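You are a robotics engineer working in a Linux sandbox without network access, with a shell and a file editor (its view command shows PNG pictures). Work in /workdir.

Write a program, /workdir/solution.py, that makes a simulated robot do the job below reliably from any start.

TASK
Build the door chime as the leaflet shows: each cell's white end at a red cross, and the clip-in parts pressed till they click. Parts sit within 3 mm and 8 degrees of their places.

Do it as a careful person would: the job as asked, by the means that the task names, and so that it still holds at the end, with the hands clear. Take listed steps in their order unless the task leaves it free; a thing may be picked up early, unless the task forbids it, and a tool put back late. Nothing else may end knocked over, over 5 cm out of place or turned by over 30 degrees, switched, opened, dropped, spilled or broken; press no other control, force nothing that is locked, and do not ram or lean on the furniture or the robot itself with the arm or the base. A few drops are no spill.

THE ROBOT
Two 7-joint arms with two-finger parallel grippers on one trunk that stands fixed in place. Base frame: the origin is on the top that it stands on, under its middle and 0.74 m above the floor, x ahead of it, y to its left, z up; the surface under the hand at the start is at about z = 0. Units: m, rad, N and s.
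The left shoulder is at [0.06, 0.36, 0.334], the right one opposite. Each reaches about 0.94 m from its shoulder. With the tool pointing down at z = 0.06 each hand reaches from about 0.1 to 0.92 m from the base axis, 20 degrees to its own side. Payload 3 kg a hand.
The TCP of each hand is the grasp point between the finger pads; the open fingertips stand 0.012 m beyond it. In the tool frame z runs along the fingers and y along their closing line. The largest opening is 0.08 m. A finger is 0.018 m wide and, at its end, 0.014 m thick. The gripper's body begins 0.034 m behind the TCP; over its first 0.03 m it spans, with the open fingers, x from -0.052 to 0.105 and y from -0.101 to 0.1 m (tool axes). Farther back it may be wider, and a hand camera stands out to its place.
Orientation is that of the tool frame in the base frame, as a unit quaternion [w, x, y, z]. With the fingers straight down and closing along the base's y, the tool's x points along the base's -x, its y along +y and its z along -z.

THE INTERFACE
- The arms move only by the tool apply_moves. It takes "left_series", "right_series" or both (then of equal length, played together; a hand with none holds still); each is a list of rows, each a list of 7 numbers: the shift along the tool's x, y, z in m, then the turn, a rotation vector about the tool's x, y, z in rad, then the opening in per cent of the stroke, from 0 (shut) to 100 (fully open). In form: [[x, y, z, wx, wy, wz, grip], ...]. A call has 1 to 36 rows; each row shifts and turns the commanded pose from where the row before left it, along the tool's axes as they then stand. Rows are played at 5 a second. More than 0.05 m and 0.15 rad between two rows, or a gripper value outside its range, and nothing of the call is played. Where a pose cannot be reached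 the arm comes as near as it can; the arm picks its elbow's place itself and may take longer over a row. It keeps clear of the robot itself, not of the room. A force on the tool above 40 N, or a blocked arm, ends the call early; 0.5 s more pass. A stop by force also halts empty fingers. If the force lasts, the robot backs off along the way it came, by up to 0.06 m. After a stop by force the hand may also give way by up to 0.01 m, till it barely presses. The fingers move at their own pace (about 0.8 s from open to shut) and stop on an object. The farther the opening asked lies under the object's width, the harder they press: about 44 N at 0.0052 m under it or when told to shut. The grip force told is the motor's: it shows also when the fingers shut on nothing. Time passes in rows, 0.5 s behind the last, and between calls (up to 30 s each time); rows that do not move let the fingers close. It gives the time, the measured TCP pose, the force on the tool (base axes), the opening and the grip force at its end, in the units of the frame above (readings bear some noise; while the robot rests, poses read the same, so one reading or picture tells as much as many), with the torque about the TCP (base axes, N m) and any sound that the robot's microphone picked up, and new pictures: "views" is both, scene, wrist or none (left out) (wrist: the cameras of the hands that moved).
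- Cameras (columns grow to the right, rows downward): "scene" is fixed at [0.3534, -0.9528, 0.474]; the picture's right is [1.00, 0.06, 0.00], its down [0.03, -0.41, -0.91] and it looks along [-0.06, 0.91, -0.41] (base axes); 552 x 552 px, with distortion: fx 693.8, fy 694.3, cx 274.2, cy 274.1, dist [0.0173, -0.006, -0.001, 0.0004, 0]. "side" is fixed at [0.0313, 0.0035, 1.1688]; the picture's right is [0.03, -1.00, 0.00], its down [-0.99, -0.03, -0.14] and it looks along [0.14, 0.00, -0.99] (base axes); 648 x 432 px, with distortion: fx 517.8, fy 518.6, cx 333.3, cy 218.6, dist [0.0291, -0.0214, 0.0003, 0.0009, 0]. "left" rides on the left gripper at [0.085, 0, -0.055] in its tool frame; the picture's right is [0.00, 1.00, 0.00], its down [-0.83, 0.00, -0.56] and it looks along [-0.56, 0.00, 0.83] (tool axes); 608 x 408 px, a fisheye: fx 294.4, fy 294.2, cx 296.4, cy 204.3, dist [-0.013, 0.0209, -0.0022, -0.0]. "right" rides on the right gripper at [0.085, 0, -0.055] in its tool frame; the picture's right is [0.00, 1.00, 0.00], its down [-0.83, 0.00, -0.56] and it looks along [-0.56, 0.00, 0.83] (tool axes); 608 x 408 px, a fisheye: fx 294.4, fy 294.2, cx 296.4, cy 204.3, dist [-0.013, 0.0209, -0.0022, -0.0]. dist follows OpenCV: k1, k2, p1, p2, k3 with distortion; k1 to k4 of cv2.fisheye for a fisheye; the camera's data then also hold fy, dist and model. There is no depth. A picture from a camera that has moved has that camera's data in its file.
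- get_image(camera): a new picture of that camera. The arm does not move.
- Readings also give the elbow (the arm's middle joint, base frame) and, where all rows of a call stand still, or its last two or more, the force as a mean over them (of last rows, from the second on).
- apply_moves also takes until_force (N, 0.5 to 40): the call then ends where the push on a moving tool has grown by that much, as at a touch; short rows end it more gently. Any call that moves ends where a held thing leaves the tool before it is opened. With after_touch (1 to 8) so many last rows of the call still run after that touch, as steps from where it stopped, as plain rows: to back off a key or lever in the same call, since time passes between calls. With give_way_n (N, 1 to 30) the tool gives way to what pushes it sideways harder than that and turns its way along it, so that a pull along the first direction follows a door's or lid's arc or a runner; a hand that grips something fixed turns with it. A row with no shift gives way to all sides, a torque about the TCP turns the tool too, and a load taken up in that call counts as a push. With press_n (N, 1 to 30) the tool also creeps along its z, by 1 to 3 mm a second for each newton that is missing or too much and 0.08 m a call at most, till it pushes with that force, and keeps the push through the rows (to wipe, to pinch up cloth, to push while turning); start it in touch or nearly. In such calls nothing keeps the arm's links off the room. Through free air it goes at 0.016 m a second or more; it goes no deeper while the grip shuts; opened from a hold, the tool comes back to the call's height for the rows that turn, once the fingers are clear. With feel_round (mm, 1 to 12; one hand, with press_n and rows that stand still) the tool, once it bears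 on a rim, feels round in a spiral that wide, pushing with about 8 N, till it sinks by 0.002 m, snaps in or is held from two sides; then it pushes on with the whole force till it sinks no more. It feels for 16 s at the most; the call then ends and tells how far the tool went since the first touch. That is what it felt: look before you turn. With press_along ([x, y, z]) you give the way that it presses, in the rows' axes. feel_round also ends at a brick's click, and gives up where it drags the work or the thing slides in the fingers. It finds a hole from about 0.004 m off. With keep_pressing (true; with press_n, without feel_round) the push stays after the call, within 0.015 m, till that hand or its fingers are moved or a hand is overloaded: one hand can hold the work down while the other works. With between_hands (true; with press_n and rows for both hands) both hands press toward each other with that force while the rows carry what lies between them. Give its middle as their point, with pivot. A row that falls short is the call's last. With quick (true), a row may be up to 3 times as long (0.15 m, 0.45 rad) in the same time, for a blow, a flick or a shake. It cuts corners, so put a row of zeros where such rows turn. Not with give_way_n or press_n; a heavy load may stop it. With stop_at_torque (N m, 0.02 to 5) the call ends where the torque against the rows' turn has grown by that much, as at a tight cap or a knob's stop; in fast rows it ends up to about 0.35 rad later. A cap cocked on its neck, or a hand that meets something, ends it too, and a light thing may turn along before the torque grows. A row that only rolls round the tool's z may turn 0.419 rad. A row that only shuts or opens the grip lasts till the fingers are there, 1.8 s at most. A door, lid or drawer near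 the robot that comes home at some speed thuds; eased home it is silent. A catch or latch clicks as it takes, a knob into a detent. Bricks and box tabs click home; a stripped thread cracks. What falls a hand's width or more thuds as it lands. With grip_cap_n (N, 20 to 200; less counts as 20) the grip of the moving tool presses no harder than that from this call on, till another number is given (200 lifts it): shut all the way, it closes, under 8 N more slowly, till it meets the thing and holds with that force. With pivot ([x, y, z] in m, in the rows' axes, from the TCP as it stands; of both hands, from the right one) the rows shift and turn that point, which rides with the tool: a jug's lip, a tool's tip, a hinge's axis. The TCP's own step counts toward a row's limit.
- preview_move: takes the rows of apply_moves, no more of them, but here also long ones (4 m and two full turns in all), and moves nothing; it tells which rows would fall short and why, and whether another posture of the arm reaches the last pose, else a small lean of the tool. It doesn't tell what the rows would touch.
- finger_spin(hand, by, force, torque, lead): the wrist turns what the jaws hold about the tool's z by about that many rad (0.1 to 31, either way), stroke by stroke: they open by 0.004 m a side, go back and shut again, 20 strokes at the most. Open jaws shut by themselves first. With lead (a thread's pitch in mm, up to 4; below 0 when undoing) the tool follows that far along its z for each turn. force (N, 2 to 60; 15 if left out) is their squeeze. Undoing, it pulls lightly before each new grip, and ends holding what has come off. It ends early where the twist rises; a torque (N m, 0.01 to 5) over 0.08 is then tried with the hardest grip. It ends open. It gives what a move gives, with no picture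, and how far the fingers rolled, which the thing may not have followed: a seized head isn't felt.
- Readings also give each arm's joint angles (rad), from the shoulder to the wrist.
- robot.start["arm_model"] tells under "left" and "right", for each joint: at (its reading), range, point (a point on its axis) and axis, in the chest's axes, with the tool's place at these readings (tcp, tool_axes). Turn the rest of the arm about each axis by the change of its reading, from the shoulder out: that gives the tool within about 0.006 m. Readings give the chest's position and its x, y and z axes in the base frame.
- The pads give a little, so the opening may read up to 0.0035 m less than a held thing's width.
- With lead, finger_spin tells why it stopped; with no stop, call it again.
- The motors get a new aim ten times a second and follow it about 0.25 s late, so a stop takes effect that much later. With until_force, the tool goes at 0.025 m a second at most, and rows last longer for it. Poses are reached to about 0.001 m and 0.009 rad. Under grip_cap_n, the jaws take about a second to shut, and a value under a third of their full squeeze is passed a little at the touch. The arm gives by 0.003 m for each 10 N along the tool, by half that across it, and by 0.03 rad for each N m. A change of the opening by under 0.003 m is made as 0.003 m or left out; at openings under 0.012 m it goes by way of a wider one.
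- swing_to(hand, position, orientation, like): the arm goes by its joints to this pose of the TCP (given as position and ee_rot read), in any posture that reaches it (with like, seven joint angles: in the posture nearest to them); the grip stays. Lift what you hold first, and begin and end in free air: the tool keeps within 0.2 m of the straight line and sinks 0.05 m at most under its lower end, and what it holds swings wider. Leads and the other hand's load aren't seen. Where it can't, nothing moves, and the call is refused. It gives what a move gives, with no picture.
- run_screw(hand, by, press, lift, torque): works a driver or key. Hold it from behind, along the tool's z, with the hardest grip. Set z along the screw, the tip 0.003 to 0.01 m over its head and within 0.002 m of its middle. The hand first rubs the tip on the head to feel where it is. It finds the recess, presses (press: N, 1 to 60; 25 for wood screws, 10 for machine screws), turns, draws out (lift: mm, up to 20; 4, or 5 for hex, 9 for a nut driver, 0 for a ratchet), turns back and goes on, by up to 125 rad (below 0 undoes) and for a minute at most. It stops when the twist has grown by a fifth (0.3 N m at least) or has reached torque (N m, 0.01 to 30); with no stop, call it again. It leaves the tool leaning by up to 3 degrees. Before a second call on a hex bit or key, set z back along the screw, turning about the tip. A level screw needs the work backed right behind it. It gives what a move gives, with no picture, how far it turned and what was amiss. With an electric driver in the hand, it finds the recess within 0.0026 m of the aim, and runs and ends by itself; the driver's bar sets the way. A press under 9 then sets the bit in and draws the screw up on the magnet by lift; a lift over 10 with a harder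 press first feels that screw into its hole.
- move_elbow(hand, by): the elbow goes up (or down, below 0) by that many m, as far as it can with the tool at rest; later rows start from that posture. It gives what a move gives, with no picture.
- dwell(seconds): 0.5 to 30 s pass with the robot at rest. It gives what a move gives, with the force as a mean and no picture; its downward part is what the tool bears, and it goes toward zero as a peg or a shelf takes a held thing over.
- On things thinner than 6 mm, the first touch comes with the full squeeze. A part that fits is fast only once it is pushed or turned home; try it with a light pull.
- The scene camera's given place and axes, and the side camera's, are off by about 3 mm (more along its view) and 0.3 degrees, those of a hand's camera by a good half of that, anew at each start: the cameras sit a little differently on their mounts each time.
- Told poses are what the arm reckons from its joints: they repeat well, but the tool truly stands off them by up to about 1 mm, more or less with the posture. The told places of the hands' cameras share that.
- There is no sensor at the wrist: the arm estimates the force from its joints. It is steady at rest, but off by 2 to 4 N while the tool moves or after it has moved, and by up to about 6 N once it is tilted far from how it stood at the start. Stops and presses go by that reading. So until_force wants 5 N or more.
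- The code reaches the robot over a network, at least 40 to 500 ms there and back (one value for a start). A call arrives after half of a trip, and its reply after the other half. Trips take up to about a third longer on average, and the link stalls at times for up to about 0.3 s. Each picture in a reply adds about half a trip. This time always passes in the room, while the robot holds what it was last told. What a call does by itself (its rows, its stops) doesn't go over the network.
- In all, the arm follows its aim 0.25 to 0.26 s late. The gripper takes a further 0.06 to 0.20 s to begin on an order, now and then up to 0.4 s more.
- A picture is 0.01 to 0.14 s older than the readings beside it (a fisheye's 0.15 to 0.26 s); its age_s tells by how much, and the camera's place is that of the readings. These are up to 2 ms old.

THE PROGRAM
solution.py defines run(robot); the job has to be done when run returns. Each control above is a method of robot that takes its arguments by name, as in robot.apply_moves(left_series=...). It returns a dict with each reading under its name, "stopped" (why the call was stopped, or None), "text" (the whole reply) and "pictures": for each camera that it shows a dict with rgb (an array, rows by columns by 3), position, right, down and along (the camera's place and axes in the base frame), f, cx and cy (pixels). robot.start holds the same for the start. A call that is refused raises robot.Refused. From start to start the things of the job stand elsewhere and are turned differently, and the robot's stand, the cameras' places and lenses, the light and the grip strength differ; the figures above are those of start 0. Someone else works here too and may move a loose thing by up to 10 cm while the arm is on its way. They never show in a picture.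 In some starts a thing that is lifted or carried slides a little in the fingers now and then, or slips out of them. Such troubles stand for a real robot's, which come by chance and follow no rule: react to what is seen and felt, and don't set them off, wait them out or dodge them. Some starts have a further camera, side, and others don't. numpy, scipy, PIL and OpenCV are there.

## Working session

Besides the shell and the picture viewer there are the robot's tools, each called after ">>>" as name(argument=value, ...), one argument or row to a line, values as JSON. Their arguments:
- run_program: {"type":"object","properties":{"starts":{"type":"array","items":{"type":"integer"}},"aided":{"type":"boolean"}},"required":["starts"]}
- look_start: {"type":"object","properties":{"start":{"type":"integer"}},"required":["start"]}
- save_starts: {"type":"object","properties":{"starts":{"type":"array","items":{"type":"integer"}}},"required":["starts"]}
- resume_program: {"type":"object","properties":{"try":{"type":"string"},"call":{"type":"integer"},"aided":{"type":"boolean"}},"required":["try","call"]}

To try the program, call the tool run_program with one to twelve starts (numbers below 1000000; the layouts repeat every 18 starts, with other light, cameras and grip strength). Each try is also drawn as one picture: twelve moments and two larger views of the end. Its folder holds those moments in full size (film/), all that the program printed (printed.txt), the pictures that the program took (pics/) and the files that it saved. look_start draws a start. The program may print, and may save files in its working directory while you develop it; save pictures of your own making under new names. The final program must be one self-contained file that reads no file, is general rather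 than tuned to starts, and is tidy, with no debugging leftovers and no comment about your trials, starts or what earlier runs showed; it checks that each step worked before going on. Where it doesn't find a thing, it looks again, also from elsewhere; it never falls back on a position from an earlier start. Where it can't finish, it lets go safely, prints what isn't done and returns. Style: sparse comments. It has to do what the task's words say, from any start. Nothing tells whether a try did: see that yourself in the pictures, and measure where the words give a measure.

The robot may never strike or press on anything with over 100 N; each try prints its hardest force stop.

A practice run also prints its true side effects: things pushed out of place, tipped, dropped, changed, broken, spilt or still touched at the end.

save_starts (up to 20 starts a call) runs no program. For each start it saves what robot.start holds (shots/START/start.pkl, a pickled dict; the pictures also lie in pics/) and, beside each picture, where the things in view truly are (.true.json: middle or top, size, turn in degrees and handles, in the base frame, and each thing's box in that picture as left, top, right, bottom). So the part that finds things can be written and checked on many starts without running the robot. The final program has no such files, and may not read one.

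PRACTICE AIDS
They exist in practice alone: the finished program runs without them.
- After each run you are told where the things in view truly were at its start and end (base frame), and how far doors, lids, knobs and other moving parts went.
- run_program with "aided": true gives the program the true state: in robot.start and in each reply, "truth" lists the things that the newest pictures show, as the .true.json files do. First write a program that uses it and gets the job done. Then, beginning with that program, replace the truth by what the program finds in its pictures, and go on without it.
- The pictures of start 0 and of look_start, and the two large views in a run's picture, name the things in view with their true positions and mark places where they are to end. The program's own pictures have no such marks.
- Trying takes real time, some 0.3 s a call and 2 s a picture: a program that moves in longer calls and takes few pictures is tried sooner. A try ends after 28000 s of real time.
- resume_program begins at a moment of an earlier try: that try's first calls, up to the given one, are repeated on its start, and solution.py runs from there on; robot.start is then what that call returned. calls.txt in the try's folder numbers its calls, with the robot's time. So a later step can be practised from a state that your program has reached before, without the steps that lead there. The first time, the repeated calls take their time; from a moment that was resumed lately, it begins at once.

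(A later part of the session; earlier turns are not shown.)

```bash
cd /workdir; cat runs/022_start59/printed.txt | cut -c1-200; grep -n "refused" runs/022_start59/log.txt | cut -c1-330 | head -20; grep -n "refused" runs/022_start55/log.txt | cut -c1-330 | head; grep -c refused runs/022_*/log.txt; cat exp/log.py; grep -n "refus\|Refused" fake.py
```

```text
the left arm stopped: stopped (left hand): the held thing left the tool; the commanded pose is now the measured one; trying again
no way for the left arm; trying again
the coil has slipped out of the fingers; trying again
the right arm stopped: stopped in row 3 (right hand): the held thing left the tool; the commanded pose is now the measured one; trying again
the left arm stopped: stopped in row 17 (left hand): the held thing left the tool; the commanded pose is now the measured one; trying again
no way for the left arm; trying again
the left arm stopped: stopped (left hand): the held thing left the tool; the commanded pose is now the measured one; trying again
no way for the left arm; trying again
no way for the left arm; trying again
no way for the left arm; trying again
no way for the left arm; trying again
no way for the left arm; trying again
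no way for the left arm; trying again
no way for the left arm; trying again
no way for the left arm; trying again
Stopped, as no way for the left arm. Not fitted: bar mount, bar mount, bar mount, bar mount, long tone bar, short tone bar.
38: 150.9    refused left [1.3, 0.69, -1.62, -2.79, 0.76, 2.19, 1.59] [1.98, 1.0, -1.92, -2.96, 1.12, 2.07, 2.17] it found no way there; nothing moved
74: 290.8    refused left [1.56, 0.96, -1.78, -2.94, 0.87, 2.15, -0.37] [1.99, 0.96, -1.95, -2.96, 1.09, 2.1, -0.95] it found no way there; nothing moved
75: 290.8    refused left [1.56, 0.96, -1.78, -2.94, 0.87, 2.15, -0.37] [1.78, 0.96, -1.87, -2.95, 0.98, 2.12, -0.66] it found no way there; nothing moved
76: 290.8    refused left [1.56, 0.96, -1.78, -2.94, 0.87, 2.15, -0.37] [1.7, 0.96, -1.84, -2.95, 0.94, 2.13, -0.56] it found no way there; nothing moved
77: 293.4    refused left [1.62, 1.2, -2.23, -2.78, 0.53, 1.71, -0.41] [1.99, 0.96, -1.95, -2.96, 1.09, 2.1, -0.95] it found no way there; nothing moved
78: 294.7    refused left [1.8, 1.09, -2.08, -2.87, 0.82, 1.9, -0.68] [1.99, 0.96, -1.95, -2.96, 1.09, 2.1, -0.95] it found no way there; nothing moved
79: 295.9    refused left [1.9, 1.02, -2.02, -2.91, 0.95, 2.0, -0.81] [1.99, 0.96, -1.95, -2.96, 1.09, 2.1, -0.95] it found no way there; nothing moved
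80: 304.0    refused left [1.27, 0.97, -2.02, -2.49, 0.62, 1.95, -1.08] [1.99, 0.96, -1.95, -2.96, 1.09, 2.1, -0.95] it found no way there; nothing moved
81: 305.6    refused left [1.63, 0.96, -1.98, -2.72, 0.85, 2.03, -1.01] [1.99, 0.96, -1.95, -2.96, 1.09, 2.1, -0.95] it found no way there; nothing moved
82: 306.8    refused left [1.81, 0.96, -1.96, -2.84, 0.97, 2.06, -0.98] [1.99, 0.96, -1.95, -2.96, 1.09, 2.1, -0.95] it found no way there; nothing moved
83: 311.5    refused left [1.77, 0.27, -1.92, -2.69, 0.7, 2.03, -0.95] [1.99, 0.96, -1.95, -2.96, 1.09, 2.1, -0.95] it found no way there; nothing moved
84: 313.1    refused left [1.87, 0.64, -1.92, -2.82, 0.91, 2.05, -0.96] [1.99, 0.96, -1.95, -2.96, 1.09, 2.1, -0.95] it found no way there; nothing moved
85: 314.3    refused left [1.93, 0.82, -1.93, -2.89, 1.01, 2.06, -0.96] [1.99, 0.96, -1.95, -2.96, 1.09, 2.1, -0.95] it found no way there; nothing moved
188: 614.7    refused left [1.3, 0.62, -1.36, -2.63, 0.8, 2.18, 1.24] [1.73, 1.02, -1.87, -2.91, 1.15, 2.04, 1.97] it found no way there; nothing moved
189: 616.1    refused left [1.51, 0.82, -1.61, -2.77, 0.98, 2.11, 1.6] [1.73, 1.02, -1.87, -2.91, 1.15, 2.04, 1.97] it found no way there; nothing moved
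190: 617.3    refused left [1.62, 0.93, -1.74, -2.84, 1.08, 2.07, 1.79] [1.73, 1.02, -1.87, -2.91, 1.15, 2.04, 1.97] it found no way there; nothing moved
191: 619.9    refused left [1.72, 1.12, -2.2, -2.7, 0.73, 1.67, 1.85] [1.73, 1.02, -1.87, -2.91, 1.15, 2.04, 1.97] it found no way there; nothing moved
192: 619.9    refused left [1.72, 1.12, -2.2, -2.7, 0.73, 1.67, 1.85] [1.73, 1.02, -1.87, -2.91, 1.15, 2.04, 1.97] it found no way there; nothing moved
193: 621.2    refused left [1.74, 1.05, -2.04, -2.8, 0.92, 1.87, 1.92] [1.73, 1.02, -1.87, -2.91, 1.15, 2.04, 1.97] it found no way there; nothing moved
194: 625.3    refused left [1.33, 1.2, -1.92, -2.78, 0.84, 1.68, 1.74] [1.73, 1.02, -1.87, -2.91, 1.15, 2.04, 1.97] it found no way there; nothing moved
38: 154.1    refused left [1.14, 0.58, -1.44, -2.52, 0.87, 2.05, 2.26] [1.98, 1.0, -1.93, -2.96, 1.11, 2.07, 2.18] it found no way there; nothing moved
39: 155.6    refused left [1.56, 0.8, -1.69, -2.73, 1.0, 2.05, 2.21] [1.98, 1.0, -1.93, -2.96, 1.11, 2.07, 2.18] it found no way there; nothing moved
40: 156.8    refused left [1.78, 0.89, -1.81, -2.84, 1.05, 2.07, 2.2] [1.98, 1.0, -1.93, -2.96, 1.11, 2.07, 2.18] it found no way there; nothing moved
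41: 159.1    refused left [1.86, 1.1, -2.24, -2.7, 0.73, 1.66, 2.27] [1.98, 1.0, -1.93, -2.96, 1.11, 2.07, 2.18] it found no way there; nothing moved
42: 159.1    refused left [1.86, 1.1, -2.24, -2.7, 0.73, 1.66, 2.27] [1.98, 1.0, -1.93, -2.96, 1.11, 2.07, 2.18] it found no way there; nothing moved
43: 160.3    refused left [1.9, 1.08, -2.06, -2.82, 0.95, 1.83, 2.21] [1.98, 1.0, -1.93, -2.96, 1.11, 2.07, 2.18] it found no way there; nothing moved
44: 164.7    refused left [1.68, 1.0, -1.81, -2.63, 0.79, 1.79, 2.17] [1.98, 1.0, -1.93, -2.96, 1.11, 2.07, 2.18] it found no way there; nothing moved
45: 164.7    refused left [1.68, 1.0, -1.81, -2.63, 0.79, 1.79, 2.17] [1.98, 1.0, -1.93, -2.96, 1.11, 2.07, 2.18] it found no way there; nothing moved
46: 165.9    refused left [1.83, 1.02, -1.86, -2.79, 0.97, 1.92, 2.16] [1.98, 1.0, -1.93, -2.96, 1.11, 2.07, 2.18] it found no way there; nothing moved
47: 173.2    refused left [1.88, 0.92, -2.08, -2.76, 1.04, 1.86, 1.54] [1.98, 1.0, -1.93, -2.96, 1.11, 2.07, 2.18] it found no way there; nothing moved
runs/022_start54/log.txt:0
runs/022_start55/log.txt:48
runs/022_start56/log.txt:1
runs/022_start57/log.txt:0
runs/022_start59/log.txt:124
runs/022_start61/log.txt:0
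runs/022_start62/log.txt:4
runs/022_start65/log.txt:1
runs/022_start66/log.txt:0
runs/022_start68/log.txt:0
runs/022_start70/log.txt:0
runs/022_start71/log.txt:0


import pickle, time, os
np.set_printoptions(precision=2, suppress=True, linewidth=200)
_log = open('log.txt', 'w', buffering=1); _clock = [0.0]; _count = [0]; _t0 = time.time(); B = [None]
def _show(a):
    if isinstance(a, np.ndarray) and a.shape == (6,): return '[%s mm | %s deg]' % (' '.join('%.1f' % v for v in a[:3] * 1e3), ' '.join('%.1f' % v for v in a[3:] / DEG))
    if isinstance(a, np.ndarray) and a.shape == (3,): return '(%s)' % ' '.join('%.0f' % v for v in a) if np.abs(a).sum() == 1 else '(%s mm)' % ' '.join('%.1f' % v for v in a * 1e3)
    if isinstance(a, (float, np.floating)): return '%.3g' % a
    if isinstance(a, tuple): return '<' + ' '.join(map(_show, a)) + '>'
    return str(a)
def note(*a):
    print('%6.1f' % _clock[0], *map(_show, a), file=_log)
_print = print
def print(*a, **k):
    _print(*a, **k)
    if 'file' not in k: note('PRINT', *a)
_snap = Arm.view
def _view(self, reply):
    view = _snap(self, reply); b = B[0]
    if not os.environ.get('NOSAVE'):
      with open('v%03d.pkl' % _count[0], 'wb') as f:
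        pickle.dump(dict(image=view.image.clip(0, 255).astype(np.uint8), focal=view.focal, centre=view.centre, dist=view.dist, tool=view.tool, tcp=self.pose, angles=self.angles, mount=view.mount, width=self.width, side=self.side,
                         held=self.held and (self.held.kind.name, self.held.in_hand), plate=b.plate, loose=[(p.kind.name, p.pose) for p in b.loose], seated=[(k.name, s) for k, s in b.seated], leaflet=b.leaflet), f)
    note('  [v%03d] %s real %.0f cpu %.0f' % (_count[0], self.side, time.time() - _t0, time.process_time())); _count[0] += 1
    return view
Arm.view = _view
_take = Arm.take
def _taken(self, reply):
    _clock[0] = reply['clock']
    if reply.get('stopped') or reply.get('heard'):
        note('   stop:', reply.get('stopped'), '| heard:', reply.get('heard'), '| F', np.array(reply[self.side + '_ft_force']).round(1).tolist(), 'z %.1f w %.1f' % (reply[self.side + '_position'][2] * 1e3, reply[self.side + '_width'] * 1e3))
    return _take(self, reply)
Arm.take = _taken
_init = Bench.__init__
def _made(self, robot):
    B[0] = self; _init(self, robot)
Bench.__init__ = _made
def _logged(cls, name):
    inner = getattr(cls, name)
    def outer(self, *a, **k):
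        t = time.process_time()
        try:
            result = inner(self, *a, **k)
        except Trouble as trouble:
            note('    !', name, 'raised', trouble); raise
        if time.process_time() - t > 3 and cls is Planner or name in ('swing',): note('    .', name, getattr(self, 'side', ''), 'cpu', time.process_time() - t, result is not False)
        return result
    setattr(cls, name, outer)
for _c, _n in ((Arm, 'swing_clear'), (Arm, 'travel'), (Planner, 'toward'), (Scout, 'look'), (Scout, 'search'), (Builder, 'set_down')): _logged(_c, _n)
_sc = Arm.swing_clear
def _swing_clear(self, room, goals):
    state = dict(side=self.side, angles=self.angles, pose=self.pose, room=room, goals=goals, boxes=self.boxes())
    try:
        return _sc(self, room, goals)
    except Trouble:
        state['room'] = dict(detail=vars(room.detail), bulk=vars(room.bulk), other=room.other); state['boxes'] = [vars(b) for b in state['boxes']]
        pickle.dump(state, open('noway%04d.pkl' % _clock[0], 'wb')); note('    noway goals', len(goals), self.angles.round(2).tolist(), self.pose[:3, 3]); raise
Arm.swing_clear = _swing_clear
32:    class Refused(Exception): pass
172:        if not 0<len(rows)<=36 or np.linalg.norm(rows[:,:3],axis=1).max()>.05*f or np.linalg.norm(rows[:,3:6],axis=1).max()>.15*f: raise r.Refused('row too long')
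220:        if not r.clear(k,np.linspace(r.q[k],q,12)[1:]).all(): raise r.Refused('meets itself')
236:    print('RESULT',s,faults,seed,'seated',sum(p.state=='seated' for p in r.parts),'clock %.0f real %.0f'%(r.st['clock'],time.time()-t),{w:log.count(w) for w in('no way','refused','preview','again','COLLISION','JOINT LIMIT','FALL','MOVED','SLIDE','[v') if w in log})
```

```bash
cd /workdir; export OMP_NUM_THREADS=1; grep -h "swing_to" runs/022_start59/calls.txt | head -3 | cut -c1-400; grep -h refused runs/022_start{56,62,65}/log.txt | cut -c1-250; sed -n 150,240p fake.py; cat nw.py
```

```text
3 5.0 s swing_to
8 15.4 s swing_to
9 17.3 s swing_to
 358.6    refused right [0.03, 0.0, 0.17, -2.63, -1.56, 3.17, -1.34] [0.79, 0.11, -0.48, -2.58, -2.18, 3.39, -0.6] it found no way there; nothing moved
 408.2    refused right [0.21, -0.03, -0.08, -2.66, -1.31, 3.06, -1.66] [0.75, 0.1, -0.47, -2.59, -2.05, 3.34, -0.77] it found no way there; nothing moved
 471.5    refused right [-0.21, -0.08, 0.48, -2.64, 0.59, 3.28, -2.39] [-0.38, 0.17, 0.93, -2.68, 1.39, 3.48, -1.9] it found no way there; nothing moved
 541.6    refused right [-0.59, 0.03, 0.58, -2.59, 1.44, 3.07, 0.11] [-0.6, 0.11, 0.93, -2.58, 2.12, 3.37, 0.54] it found no way there; nothing moved
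 642.6    refused right [0.47, -0.01, -0.07, -2.49, -0.9, 3.0, -1.6] [1.19, 0.36, -0.41, -2.47, -1.29, 3.62, -1.24] it found no way there; nothing moved
 337.7    refused right [0.12, 0.04, 0.2, -2.58, 1.43, 3.07, -2.7] [-0.11, 0.15, 0.57, -2.53, 2.09, 3.35, -2.45] it found no way there; nothing moved
        p.pose=p.kind.resting(up,yaw,c,S.RACK_FLOOR*(p.kind in S.BARS and up[2]>.5 and low>.003)); p.state='loose'
    def mishaps(r,k,dt):
        S=r.S; p=r.held[k]; T=r.tool(k)
        if p and p.state=='held' and T[2,3]>.07:
            if 's' in r.faults and r.rng.random()<dt/25:
                step=np.r_[0,0,-r.rng.uniform(.001,.004),0,0,0]; step[:3]=T[:3,:3].T@step[:3]; step[1]=0; step[4]=r.rng.normal(0,.05); p.in_hand=S.nudged(p.in_hand,step); r.log('SLIDE',p.kind.name,step)
            if ('d' in r.faults and r.rng.random()<dt/70) or ('b' in r.faults and p.kind in S.BARS and not hasattr(p,'fell')):
                p.fell=True
                r.release(k,True); r.w[k]=0.0; r.st['stopped']='the held thing left the tool'; return True
        if p and 'p' in r.faults and not hasattr(r,'shoved') and np.linalg.norm((T[:3,3]-r.plate[:3,3])[:2])<.2 and T[2,3]>.09 and sum(q.state=='seated' for q in r.parts)>=r.rng.integers(4):
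            r.shoved=True; new=S.nudged(r.plate,np.r_[r.rng.uniform(.02,.05),r.rng.uniform(-.06,.06),0,0,0,r.rng.normal(0,.2)]); r.log('PLATE MOVED',S.step_between(r.plate,new))
            for q in r.parts:
                if q.state=='seated': q.pose=new@S.inverse(r.plate)@q.pose
            r.plate=new
        if not p and 'm' in r.faults and r.rng.random()<dt/25:
            near=[p for p in r.parts if p.state=='loose' and p.kind not in S.BARS+(S.CELL,) and .03<np.linalg.norm(p.centre-T[:3,3])<.12]
            if near:
                p=near[0]; c=r.free_spot(p.centre,.1,p)
                if c is not None: r.log('MOVED',p.kind.name,c-p.centre); p.pose=S.nudged(p.pose,np.r_[(c-p.centre)[:2],0,0,0,r.rng.normal(0,.3)])
    def apply_moves(r,views='none',until_force=None,quick=False,**kw):
        S=r.S; r.begin(); k='left' if 'left_series' in kw else 'right'; rows=np.array(kw.pop(k+'_series')); assert not kw,kw
        f=3 if quick else 1
        if not 0<len(rows)<=36 or np.linalg.norm(rows[:,:3],axis=1).max()>.05*f or np.linalg.norm(rows[:,3:6],axis=1).max()>.15*f: raise r.Refused('row too long')
        T=r.tool(k); r.st['clock']+=.8
        for row in rows:
            dt=max(.2,np.linalg.norm(row[:3])/.025 if until_force else 0)
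            if abs(row[6]*.0008-r.w[k])>.003 and not(r.held[k] and row[6]==0):
                if not row[:6].any(): dt+=.6
                r.grip(k,row[6]*.0008)
            r.st['clock']+=dt
            goal=T@S.frame(row[:3],S.rot(row[3:6])); obst=r.obstacles([r.held[k]])
            for P in S.line(T,goal,.0005 if until_force else .01,.1):
                p=r.held[k]; down=P[2,3]<r.tool(k)[2,3]-1e-6
                if p and until_force and down:
                    seat,h=r.seat_near(p,P@p.in_hand)
                    if seat is not None and p.kind.clips and h<.0025 and p.state=='held':
                        if until_force>r.snap[p.kind]: p.state='seated'; r.st['heard']='snap'; r.log('snap',p.kind.name,S.step_between(seat,P@p.in_hand))
                        else: r.st['stopped']='force'; break
                    if seat is not None and h<0: r.st['stopped']='force'; break
                hit=r.touching(k,P,obst) if until_force or P[2,3]<.25 else None
                if hit and until_force and down:
                    top=[p for p in r.parts if p.kind.name==hit and p.state=='perched' and np.linalg.norm((p.centre-P[:3,3])[:2])<.02]
                    if top and until_force>r.snap[top[0].kind]:
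                        top[0].state='seated'; top[0].pose=S.shifted(top[0].pose,-.0025*S.EZ); r.st['heard']='snap'; obst=r.obstacles(); r.log('pressed',hit)
                    else: r.st['stopped']='force'; r.log('touch',hit); break
                elif hit and (hit,round(r.st['clock']/10)) not in r.said: r.said.add((hit,round(r.st['clock']/10))); r.log('COLLISION',hit,P[:3,3])
                q=r.c[k].follow(r.q[k][None],P)[0]
                if r.c[k].slack(q)<0: r.log('JOINT LIMIT'); q=np.clip(q,r.c[k].low,r.c[k].high)
                r.q[k]=q
                if p and p.state=='held': p.pose=r.tool(k)@p.in_hand
            T=goal
            if r.st['stopped'] or (row[:6].any() and r.mishaps(k,dt)): break
        if views!='none': r.st['pictures']={k:r.picture(k)}; r.st['clock']+=.2
        return r.rep(k)
    def clear(r,k,q):
        S=r.S; o='left' if k=='right' else 'right'; N=S.Boxes.around([]); room=S.Room(r.c[k],N,N,N,r.c[o].links(r.q[o]),False); h=S.hand_boxes(.03)
        return (room.arm_gaps(q,h)[:,1]>.008)&(h.carried(r.c[k].links(q)[:,7]).gaps(S.TRUNK).reshape(len(q),-1).min(1)>.02)
    def preview_move(r,**kw):
        S=r.S; r.begin(); (key,rows),=kw.items(); k=key[:-7]; assert len(rows)<=36; T=r.tool(k); q=r.q[k][None]; ok=True
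        for row in np.array(rows):
            G=T@S.frame(row[:3],S.rot(row[3:6]))
            for P in S.line(T,G,.02,.1) if ok else ():
                q=r.c[k].follow(q,P); ok=ok and r.c[k].slack(q)[0]>0 and r.clear(k,q)[0]
            T=G
        q=r.c[k].postures(T); r.st['clock']+=.2; r.cpu=time.process_time()
        return dict(text='every row is in reach' if ok else 'would fall short: '+('another posture' if len(q) and r.clear(k,q).any() else 'no clear posture'))
    def get_image(r,camera):
        r.begin(); r.st['clock']+=.4; r.st['pictures']={camera:r.picture(camera)}; return r.rep(camera)
    def swing_to(r,hand,like,**kw):
        r.begin(); k=hand; q=r.c[k].angles(like)
        if not r.clear(k,np.linspace(r.q[k],q,12)[1:]).all(): raise r.Refused('meets itself')
        dt=.9+1.35*np.abs(q-r.q[k]).max(); r.st['clock']+=dt+.3; obst=r.obstacles([r.held[k]])
        for a in np.linspace(r.q[k],q,12):
            r.q[k]=a; T=r.tool(k); hit=r.touching(k,T,obst)
            if hit: r.log('COLLISION in swing',hit,T[:3,3])
            if r.held[k]: r.held[k].pose=T@r.held[k].in_hand
        r.mishaps(k,dt); return r.rep(k)
if __name__=='__main__':
    s=int(sys.argv[1]); faults=sys.argv[2] if len(sys.argv)>2 else '-'; seed=int(sys.argv[3]) if len(sys.argv)>3 else 0
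    d=f'/tmp/fk/{s}{faults}{seed}'; os.makedirs(d,exist_ok=True); T=things(s); things=lambda s:T
    os.chdir(d); S=load(); r=Fake(S,s,faults,seed*100+s); t=time.time()
    if os.environ.get('ONLY'):
        keep=eval(os.environ['ONLY']); left=S.Builder.steps_left
        S.Builder.steps_left=lambda b:[st for st in left(b) if [i for i,(k,p) in enumerate(S.STEPS) if p is st[1]][0] in keep]
    S.run(r)
    log=open('log.txt').read()
    print('RESULT',s,faults,seed,'seated',sum(p.state=='seated' for p in r.parts),'clock %.0f real %.0f'%(r.st['clock'],time.time()-t),{w:log.count(w) for w in('no way','refused','preview','again','COLLISION','JOINT LIMIT','FALL','MOVED','SLIDE','[v') if w in log})
from dev import *
import glob,pickle,sys,time
st=pickle.load(open('shots/0/start.pkl','rb'))
def loadn(f):
    d=pickle.load(open(f,'rb')); ch=Chain(d['side'],st['arm_model'][d['side']])
    r=Room.__new__(Room); r.chain=ch; r.detail=Boxes(**d['room']['detail']); r.bulk=Boxes(**d['room']['bulk']); r.other=d['room']['other']
    return d,ch,r,[Boxes(**b) for b in d['boxes']]
if __name__=='__main__':
  for f in sorted(glob.glob('runs/017_*/noway*.pkl')+glob.glob('/tmp/fk/*/noway*.pkl')):
    d,ch,r,(hand,load)=loadn(f)
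    a=d['angles']; print(f[-26:],d['side'],'pos',(d['pose'][:3,3]*1e3).round(),'q',a.round(2),'slack %.2f'%ch.slack(a),'armgap %.1f'%(1e3*r.arm_gaps(a[None],hand)[0]),'toolgap %.1f'%(1e3*r.tool_gaps(d['pose'][None],load)[0]),'goals',len(d['goals']))
    if len(d['goals']):
        g=np.array(d['goals'][:4]); T=ch.links(g)[:,7]
        print('      goal pos',(T[0,:3,3]*1e3).round(),'q',g[0].round(2),'armgap',(1e3*r.arm_gaps(g,hand)).round(1),'toolgap',(1e3*r.tool_gaps(T,load)).round(1))
```

```bash
cd /workdir; export OMP_NUM_THREADS=1; cp -r src src_bak7; cat > e1.py <<'EOF'
from ed import sub
sub('d_arm.py', "STRETCHED = -0.65\n", "STRETCHED, FOLDED = -0.65, -2.84  # The elbow's limit, and the tightest bend at which a swing may end.\n")
sub('d_arm.py', '''    def slack(self, angles):''', '''    def outward(self, place):
        return unit((place - self.base[:3, 3]) * [1, 1, 0])

    def slack(self, angles):''')
sub('f_move.py', '''    poses = np.concatenate([upward, way_clear(room, hover, way_out(hover), 0.09, hand)])
''', '''    poses = np.concatenate([upward, way_clear(room, hover, *way_into_open(chain, hover, angles[:, 3].min()), hand)])
''')
sub('f_move.py', '''            ends = [path[count - 1] for path, count in zip(paths, counts) if count >= enough and not (easy and twist(path[count - 1]) > 0)]
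''', '''            ends = [path[count - 1] for path, count in zip(paths, counts) if count >= enough]
            ends = [end for end in ends if end[3] > FOLDED and not (easy and twist(end) > 0)]
''')
sub('f_move.py', '''def entries(room,''', '''def way_into_open(chain, pose, elbow):
    """The direction and the length of a move after which the arm can swing."""
    if way_out(pose)[2] == 1 and elbow < FOLDED + 0.04:
        return unit(chain.outward(pose[:3, 3]) + EZ), 0.13
    return way_out(pose), 0.09


def entries(room,''')
sub('f_move.py', '''        via = np.clip(branch[-1] + share * (aim - branch[-1]), chain.low + 0.1, chain.high - 0.1)
''', '''        via = np.clip(branch[-1] + share * (aim - branch[-1]), chain.low + 0.1, chain.high - 0.1)
        via[3] = max(via[3], FOLDED)
''')
sub('f_move.py', '''        outward = unit(((self.pose[:3, 3] + hover[:3, 3]) / 2 - self.chain.base[:3, 3]) * [1, 1, 0])
''', '''        outward = self.chain.outward((self.pose[:3, 3] + hover[:3, 3]) / 2)
''')
sub('f_move.py', '''    def back_off(self, room, length, way=EZ):''', '''    def back_off(self, room, way, length):''')
sub('f_move.py', '''            if way_out(self.pose)[2] < 1:
                self.back_off(room, 0.1, way_out(self.pose))
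            self.back_off(room, np.clip(level - self.pose[2, 3], 0, 0.15))
''', '''            way, length = way_into_open(self.chain, self.pose, self.angles[3])
            if way[2] < 1:
                self.back_off(room, way, length)
            self.back_off(room, EZ, np.clip(level - self.pose[2, 3], 0, 0.15))
''')
sub('j_work.py', "arm.back_off(self.room(arm), RISE)", "arm.back_off(self.room(arm), EZ, RISE)")
EOF
python e1.py; python - <<'EOF'
s=open('/workdir/fake.py').read()
s=s.replace("        if not r.clear(k,np.linspace(r.q[k],q,12)[1:]).all(): raise r.Refused('meets itself')","        if q[3]<-2.88: raise r.Refused('folded')\n        if not r.clear(k,np.linspace(r.q[k],q,12)[1:]).all(): raise r.Refused('meets itself')")
open('/workdir/fake.py','w').write(s)
EOF
./build.sh exp/log.py; head -20 dev.py; cat fk.sh; (python pt.py l "range(0,9)" > /tmp/a.txt &  python pt.py l "range(9,18)" > /tmp/b.txt; wait); cat /tmp/a.txt /tmp/b.txt
```

```text
2238 solution.py
import glob,os,pickle,sys
_g={}
def load_src(parts='abcdefghijkl'):
    code=''.join(open(f).read() for f in sorted(glob.glob('/workdir/src/*.py')) if os.path.basename(f)[0] in parts)
    open('/tmp/S.py','w').write(code)
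    sys.path.insert(0,'/tmp'); sys.dont_write_bytecode=True
    import S; return S
S=load_src()
globals().update({k:v for k,v in vars(S).items() if not k.startswith('__')})
def pic(f):
    d=pickle.load(open(f,'rb')); return list(d['pictures'].values())[0]
def save(f,im): cv2.imwrite(f,np.ascontiguousarray(np.clip(im,0,255).astype(np.uint8)[...,::-1]))
def draw(view,items,k=3,centre=None,size=(200,150),gamma=0.8,raw=False):
    """items: (outline,pose)"""
    if centre is None: x0,y0,size=0,0,view.image.shape[1::-1]
    else: x0,y0=int(centre[0]-size[0]/2),int(centre[1]-size[1]/2)
    M=np.array([[k,0,-x0*k+(k-1)/2],[0,k,-y0*k+(k-1)/2]],float)
    im=cv2.warpAffine(view.image,M,(int(size[0]*k),int(size[1]*k)),flags=cv2.INTER_CUBIC)
    im=(255*(np.clip(im,0,255)/255)**gamma).astype(np.uint8)
    for o,pose in items:
#!/bin/bash
# fk.sh OUT "args1" "args2" ... : runs the stand-in, two at a time
out=$1; shift; cd /workdir; printf '%s\n' "$@" | xargs -P ${J:-2} -I{} sh -c 'python -u fake.py {} 2>&1 | sed "s/^/[{}] /"' > $out
0 3 2 3 1 1 2 4 * 3 3 * FAIL:bar mount@[293. 220.] d272 move 1 seatings 0 3 3 1 1  cpu 10
1 2 3 3 1 1 1 3 3 3 3 2 3 1 1  cpu 4
2 3 2 3 1 1 1 3 3 3 3 3 3 1 1  cpu 5
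3 2 * 2 2 1 1 1 3 3 3 3 2 * 4 1 1  cpu 7
4 2 2 3 1 1 2 4 3 3 3 3 3 1 1  cpu 5
5 3 3 3 1 1 1 3 3 3 2 3 3 1 1  cpu 4
6 3 2 3 1 1 2 4 3 3 3 3 * 2 1 1  cpu 5
7 2 3 3 1 1 1 3 3 3 3 2 2 1 1  cpu 5
8 3 3 * 4 1 1 2 3 3 3 3 3 3 1 1  cpu 12
9 3 2 3 1 1 1 4 2 3 3 3 3 1 1  cpu 7
10 3 3 3 1 1 1 3 3 * 3 * FAIL:bar mount@[380. 388.] d321 move 1 seatings 0 3 3 1 1  cpu 9
11 3 3 3 1 1 2 3 3 3 2 3 2 1 1  cpu 5
12 3 2 3 1 1 1 4 3 3 3 3 3 1 1  cpu 5
13 2 3 3 1 1 1 3 3 3 3 2 3 1 1  cpu 4
14 2 3 4 1 1 2 3 3 3 3 2 2 1 1  cpu 5
15 3 3 2 1 1 1 4 * 3 3 3 3 3 1 1  cpu 5
16 3 3 3 1 1 1 3 3 3 3 3 3 1 1  cpu 5
17 2 3 3 1 1 2 3 3 3 3 3 3 1 1  cpu 6
```

```bash
cd /workdir; export OMP_NUM_THREADS=1; mv src src_new; cp -r src_bak7 src; python pt.py l "[0,10,3,8]"; rm -r src; mv src_new src; ./build.sh exp/log.py;  ./fk.sh /tmp/o1.txt "5 d 1" "1 - 1"; cat /tmp/o1.txt
```

```text
0 3 2 3 1 1 2 4 * 3 3 * FAIL:bar mount@[293. 220.] d272 move 1 seatings 0 3 3 1 1  cpu 13
10 3 3 3 1 1 1 3 3 * 3 * FAIL:bar mount@[380. 388.] d321 move 1 seatings 0 3 3 1 1  cpu 8
3 2 * 2 2 1 1 1 3 3 3 3 2 * 4 1 1  cpu 5
8 3 3 * 4 1 1 2 3 3 3 3 3 3 1 1  cpu 11
2238 solution.py
[1 - 1] The door chime is built.
[1 - 1] RESULT 1 - 1 seated 14 clock 987 real 103 {'[v': 117}
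[5 d 1] the right arm stopped: the held thing left the tool; trying again
[5 d 1] the left arm stopped: the held thing left the tool; trying again
[5 d 1] the left arm stopped: the held thing left the tool; trying again
[5 d 1] The door chime is built.
[5 d 1] RESULT 5 d 1 seated 14 clock 1186 real 108 {'again': 3, 'FALL': 3, '[v': 127}
```

```bash
cd /workdir; export OMP_NUM_THREADS=1; cat x.py; python x.py | cut -c1-260; cat src/b_models.py
```

```text
import glob,re,collections
out=collections.defaultdict(list)
for d in sorted(glob.glob('runs/022_*')):
    L=open(d+'/log.txt').read().split('\n'); cur=None
    for i,l in enumerate(L):
        m=re.search(r' move (.*) (left|right) \(.*(True|False)$',l)
        if m:
            cur=[] if m[3]=='True' else None
            if cur is not None: out[m[1]].append((d[-2:]+m[2][0],cur))
        m=re.search(r' (push (\d+)|bar down) \[(\S+) (\S+) (\S+) mm.*?(True|False)?$',l)
        if m and cur is not None: cur.append(('%s:'%m[2] if m[2] not in('15',None) else '')+m[5]+('*' if m[6]=='True' else ''))
for k,v in out.items():
    print(k); print('   '+' | '.join(s+' '+' '.join(c) for s,c in v if c))
coil
   54r 1.1 26:-0.4* | 54r 1.3 26:0.0* | 55r 0.5 26:-0.6* | 55l -0.2* | 56r 0.4* | 56r 1.4 26:-0.0* | 57r 1.1 26:1.1 37:-1.3* | 57l 1.2 26:-0.2* | 59r 0.9 26:-0.7* | 59l 1.1 26:-0.1* | 61r 1.0 26:-0.4* | 61r 1.3 26:-0.2* | 62r 1.3 26:-0.3* | 62r -0.4* | 65r 0.2
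terminal block
   54l -0.1* | 55l 1.2 26:1.5 37:-0.2* | 56r 1.7* | 57r 1.5 26:1.7 37:-0.1* | 59r 1.2 26:0.0* | 61l 1.0* | 62r 1.4 26:-0.0* | 65r 1.6 26:-0.1* | 66r 1.4 26:0.0* | 68r 0.9 26:-0.2 37:0.1 0.3 26:0.4 37:0.4 40:0.4 | 70r 1.3 26:-0.1* | 71r 1.5 26:0.0*
cell
   54r 7.8 7.8 -0.2 | 54l -0.4 | 55l -0.2 | 55l 7.2 7.1 -0.5 | 56r 0.0 | 56r 0.1 | 57r 7.8 -0.4 | 57r 8.6 8.3 7.9 7.8 7.7 17.0 | 57l -0.5 | 59l 8.0 8.3 7.9 7.8 8.2 -0.2 | 59l 7.5 -0.5 | 61r 8.5 0.1 | 61r 8.5 8.4 8.4 8.7 8.3 8.5 | 61r -0.4 | 62r -0.5 | 62r -0.6
strap
   54l 1.0 26:-0.3* | 55l 0.4 26:-0.8* | 56r 0.9 26:-0.3* | 57l 7.7 7.7 0.8 26:-0.5* | 59l 2.4 26:1.1* | 61l 1.0 26:-0.2* | 62r -0.5* | 65r 7.6 -0.1* | 66r -0.5* | 68r 7.4 1.0 26:-0.4* | 70l 0.9 26:-0.3* | 71l 1.9 26:1.0*
long resonator
   54l 2.8 1.3 26:0.9* | 55l -0.1* | 56r 4.1 1.1 26:-0.1* | 57l 1.4 26:0.1* | 59l 3.2 1.3 26:0.1* | 61r 1.4 26:0.3* | 62r 0.9 26:-0.2* | 65l 0.7 26:-0.5* | 66r 0.9 26:-0.3* | 68l 1.2 26:0.1* | 70l 1.2 26:0.0* | 71l 0.2*
short resonator
   54r 1.3 26:0.2* | 55l -0.3* | 56r 3.8 1.8 26:0.7* | 57l 4.3 1.4 26:0.3* | 59l 4.1 0.2* | 61l 3.9 0.8* | 62l 3.2 1.4 26:0.4* | 65l 0.9 26:-0.5* | 66r 3.7 1.3 26:0.2* | 68l 4.7 3.9 1.2 26:0.0* | 70r 4.3 1.2 26:0.1* | 71l 4.4 0.9*
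bar mount
   54r 0.1* | 54l 1.3 26:0.5* | 54l 1.3 26:0.0* | 54r 1.0 26:-0.2* | 55r 1.6 26:1.6 37:0.1* | 55l 1.5 26:0.5* | 55l 2.7 1.3 26:1.2 37:0.3* | 55l 1.6 26:0.5* | 56r 3.6 1.5 26:0.3* | 56r 3.9 0.6* | 56r 3.7 1.6 26:0.6* | 56l 1.4 26:0.2* | 57l 3.6 1.5 26:1.6 37:0.
long tone bar
   54r 5.8 -0.1 0.0 | 55l 5.7 1.4 26:1.4 37:-0.1 0.3 | 56l 6.0 0.4 0.4 | 57l 5.4 0.3 0.1 | 61r 6.1 -0.3 0.2 | 62l 5.9 0.3 0.1 | 65l 5.6 0.5 0.5 | 66l 6.7 0.5 0.3 | 68l 6.6 0.1 0.2 | 71l 6.1 0.4 0.6
short tone bar
   54l 6.0 0.1 0.3 | 55l 6.4 0.2 0.2 | 56l 6.7 0.4 0.5 | 57l 6.3 0.2 0.3 | 61l 6.0 0.0 0.1 | 62l 6.1 0.2 0.2 | 65l 9.4 6.3 0.4 0.5 | 66l 6.3 0.5 0.3 | 68l 5.9 -0.2 0.0 | 71l 5.5 0.4 0.5


# ---------------------------------------------------------------- the kit and the hand (sizes in mm)

# Each paint as seen on a top face and on a side face, with the picture balanced on the table's wood.
COLOURS = {
    "unknown": ((128, 128, 128), (128, 128, 128)), "wood": ((170, 130, 80), (95, 68, 34)),
    "mat": ((45, 85, 65), (28, 50, 35)), "white": ((225, 215, 192), (135, 116, 90)),
    "grey": ((86, 88, 90), (42, 32, 25)), "black": ((34, 31, 32), (27, 18, 7)),
    "red": ((188, 58, 24), (102, 26, 3)), "green": ((37, 123, 54), (21, 62, 11)),
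    "yellow": ((218, 167, 18), (146, 104, 3)), "blue": ((27, 83, 163), (24, 45, 82)),
    "copper": ((185, 84, 17), (118, 48, 3)), "brass": ((200, 150, 25), (120, 75, 12)),
    "steel": ((175, 165, 160), (108, 78, 34)),
}
PAINTS = list(COLOURS)
UNKNOWN, WOOD, MAT, WHITE, GREY = range(5)
SHADES = np.array(list(COLOURS.values()), float)
CAMERA = frame((0.085, 0, -0.055), rot(-34.3 * DEG * EY) @ rot(90 * DEG * EZ))
FINGERTIP = 12.3 * MM
PLATE_TOP = 7 * MM
RACK_FLOOR, TRAY_FLOOR = 6 * MM, 4 * MM


def pocket(u, v, half_u, half_v, rim=6.0, lined=True):
    prisms = []
    for side in (1, -1):
        profile = [(0, 0), (2.6, 0), (2.6, rim), (1.5, rim), (0, rim - 1.5)]
        prisms.append(Prism([(v + side * (half_v + out), z) for out, z in profile], 0, about(half_u + 2.6, u), "white"))
        prisms.append(Prism([(z, u + side * (half_u + out)) for out, z in profile], 1, about(half_v + 2.6, v), "white"))
    return prisms + lined * [block(about(half_u, u), about(half_v, v), (0, rim - 1.5), "grey", solid=False)]


def plate_shape():
    arc = [(112 + 8 * np.cos(angle), 84 + 8 * np.sin(angle)) for angle in np.radians([0, 30, 60, 90])]
    half = arc + [(-x, y) for x, y in arc[::-1]]
    prisms = [Prism(half + [(-x, -y) for x, y in half], 2, (-3, 0), "white"),
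              block(about(142), about(107), (-7, -5), "mat", traced=False, solid=False),
              block(about(7, 83), about(4.6), (0, 27), "white"), block(about(4, 83), about(2.5), (27, 36), "white")]
    for u, v, half_u, half_v in [(-79, 0, 12, 30), (-27, 0, 12, 30), (19, 0, 7, 24), (0, 77, 31, 10), (0, -77, 42, 10)]:
        prisms += pocket(u, v, half_u + 0.3, half_v + 0.3)
    for side in (1, -1):
        prisms += pocket(side * 46.9, 50, 8.3, 9.3) + pocket(side * 55.2, -50, 8.3, 9.3) + pocket(83, side * 21, 25.5, 13.3, 9.0, False)
        prisms += [block(about(3, side * u), about(5, v), (0, 18), "white") for u, v in ((89, 50), (104, -50))]
        prisms += [block(about(0.5, 83 + end), about(5, side * 21), (8, 18), "steel", traced=False) for end in (26.4, -26.4)]
        for u, half_u, half_v, paint in ((15, 6.9, 1.8, "red"), (15, 1.8, 6.9, "red"), (-15, 6, 1.8, "black")):
            prisms.append(block(about(half_u, 83 + side * u), about(half_v, side * 21), (0, 0.05), paint, solid=False))
    return Shape(prisms)


def hand_shape(opening):
    """The hand with some margin, as it hides things from its own camera."""
    half = opening / 2 / MM
    prisms = [block(about(27), about(104), (-110, -32), "unknown")]
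    for side in (1, -1):
        prisms.append(block(about(10.5), (side * (half - 1), side * (half + 15)), (-6.5, 14), "unknown"))
        shank = [(side * (half + y), z) for y, z in ((2, -5), (16, 2), (29, -24), (29, -34), (8, -34))]
        prisms.append(Prism(shank, 0, about(12), "unknown"))
    return Shape(prisms)


class Kind:
    """A sort of part. Its origin is the middle of its underside as it sits in the chime.

    body: the half sizes of the box in which the fingers take it; rests: the axes that may point up, the likeliest
    first; seat_grip: the closing axis and the height of the grasp point for putting it in; let_go: how far above
    its seat it is released."""

    def __init__(self, name, prisms, paint, body, rests, seat_grip, bevel=0.0, reversible=True, clips=True, let_go=0.0):
        self.name, self.shape, self.paint, self.clips = name, Shape(prisms, bevel), PAINTS.index(paint), clips
        self.body = np.array(body) * MM
        self.centre = self.body[2] * EZ
        self.rests, self.seat_axis, self.seat_height = rests, seat_grip[0], seat_grip[1] * MM
        self.let_go = let_go * MM
        self.top = max(high[2] for low, high in self.shape.bounds if low[1] < 14 * MM and high[1] > -14 * MM)
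        self.twins = [np.eye(4)] + reversible * [frame(axes=yawed(np.pi))]

    def resting(self, up, yaw, place, floor=0.0):
        """Its pose with that axis up and its centre over the place."""
        along = EX if abs(up[0]) < 0.5 else EY
        axes = yawed(yaw, np.array([along, np.cross(up, along), up]))
        height = floor + self.centre @ up - (self.shape.corners @ up).min()
        return frame(np.r_[place[:2], height] - axes @ self.centre, axes)


def resonator(name, half):
    prisms = [block(about(half), about(10), (0, 34), "grey"), rod(1, (22, 0), 7.5, about(10.05), "black", solid=False)]
    return Kind(name, prisms, "grey", (half, 10, 17), (EY, EZ, EX, -EZ), (1, 26), 0.85)


def tone_bar(name, half, paint):
    return Kind(name, [block(about(half), about(1.5), (0, 26), paint)], paint, (half, 1.5, 13), (EY,), (1, 30), clips=False, let_go=6)


COIL = Kind("coil", [block(about(12), about(30), (0, 6.6), "black"), rod(1, (20, 0), 11.4, about(22), "copper"),
                     block(about(11.8), (22, 26), (6.6, 32.5), "black"), block(about(11.8), (-26, -22), (6.6, 32.5), "black"),
                     rod(1, (20, 0), 2.3, about(42), "steel", 8, traced=False)],
            "copper", (12, 26, 16.25), (EX, EZ, -EZ), (0, 24))
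TERMINAL = Kind("terminal block", [block(about(7), about(24), (0, 20), "green")]
                + [rod(2, (0, y), 3.7, (20, 22), "steel", 10, traced=False) for y in (-15, 0, 15)],
                "green", (7, 24, 11), (EX, EZ, -EZ, EY), (0, 20.5), 0.5)
CELL = Kind("cell", [rod(0, (0, 13), 13, (-24.6, 11.5), "blue", 24), rod(0, (0, 13), 13, (11.5, 24.3), "white", 24)],
            "blue", (25, 13, 13), (EZ, EX, -EX), (0, 32), 0.5, reversible=False, clips=False)
STRAP = Kind("strap", [block(about(9), (side * 2.8, side * 32), (0, 12), "yellow") for side in (1, -1)]
             + [block((side * 4.3, side * 9), about(2.8), (0, 12), "yellow") for side in (1, -1)],
             "yellow", (9, 32, 6), (EZ, EX, EY), (0, 14.5), 0.4)
MOUNT = Kind("bar mount", [block(about(8), about(9), (0, 11), "red")]
             + [Prism([(side * y, z) for y, z in ((1.75, 11), (9, 11), (9, 23), (3.75, 23), (1.75, 21))], 0, about(8), "red")
                for side in (1, -1)],
             "red", (8, 9, 11.5), (EX, EZ, EY, -EZ), (0, 21))
SHORT_RESONATOR, LONG_RESONATOR = resonator("short resonator", 31), resonator("long resonator", 42)
SHORT_BAR, LONG_BAR = tone_bar("short tone bar", 85, "steel"), tone_bar("long tone bar", 100, "brass")
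BARS = (SHORT_BAR, LONG_BAR)
PLATE = plate_shape()
LEAFLET = Shape([Prism([(0, 0), (193, 0), (145, 265)], 0, about(210), "unknown")])

# The leaflet's steps in order: the part, its place on the plate and its turn there.
STEPS = [(kind, frame(np.array(place) * MM, yawed(turn))) for kind, place, turn in [
    (COIL, (-79, 0, 0), 0), (COIL, (-27, 0, 0), 0), (TERMINAL, (19, 0, 0), 0),
    (CELL, (83, 21, 0), 0), (CELL, (83, -21, 0), np.pi), (STRAP, (83, 0, 27), 0),
    (LONG_RESONATOR, (0, -77, 0), 0), (SHORT_RESONATOR, (0, 77, 0), 0),
    (MOUNT, (55.2, -50, 0), 0), (MOUNT, (-55.2, -50, 0), 0), (MOUNT, (46.9, 50, 0), 0), (MOUNT, (-46.9, 50, 0), 0),
    (LONG_BAR, (0, -50, 11), 0), (SHORT_BAR, (0, 50, 11), 0)]]
KIT = collections.Counter(kind for kind, _ in STEPS)
```

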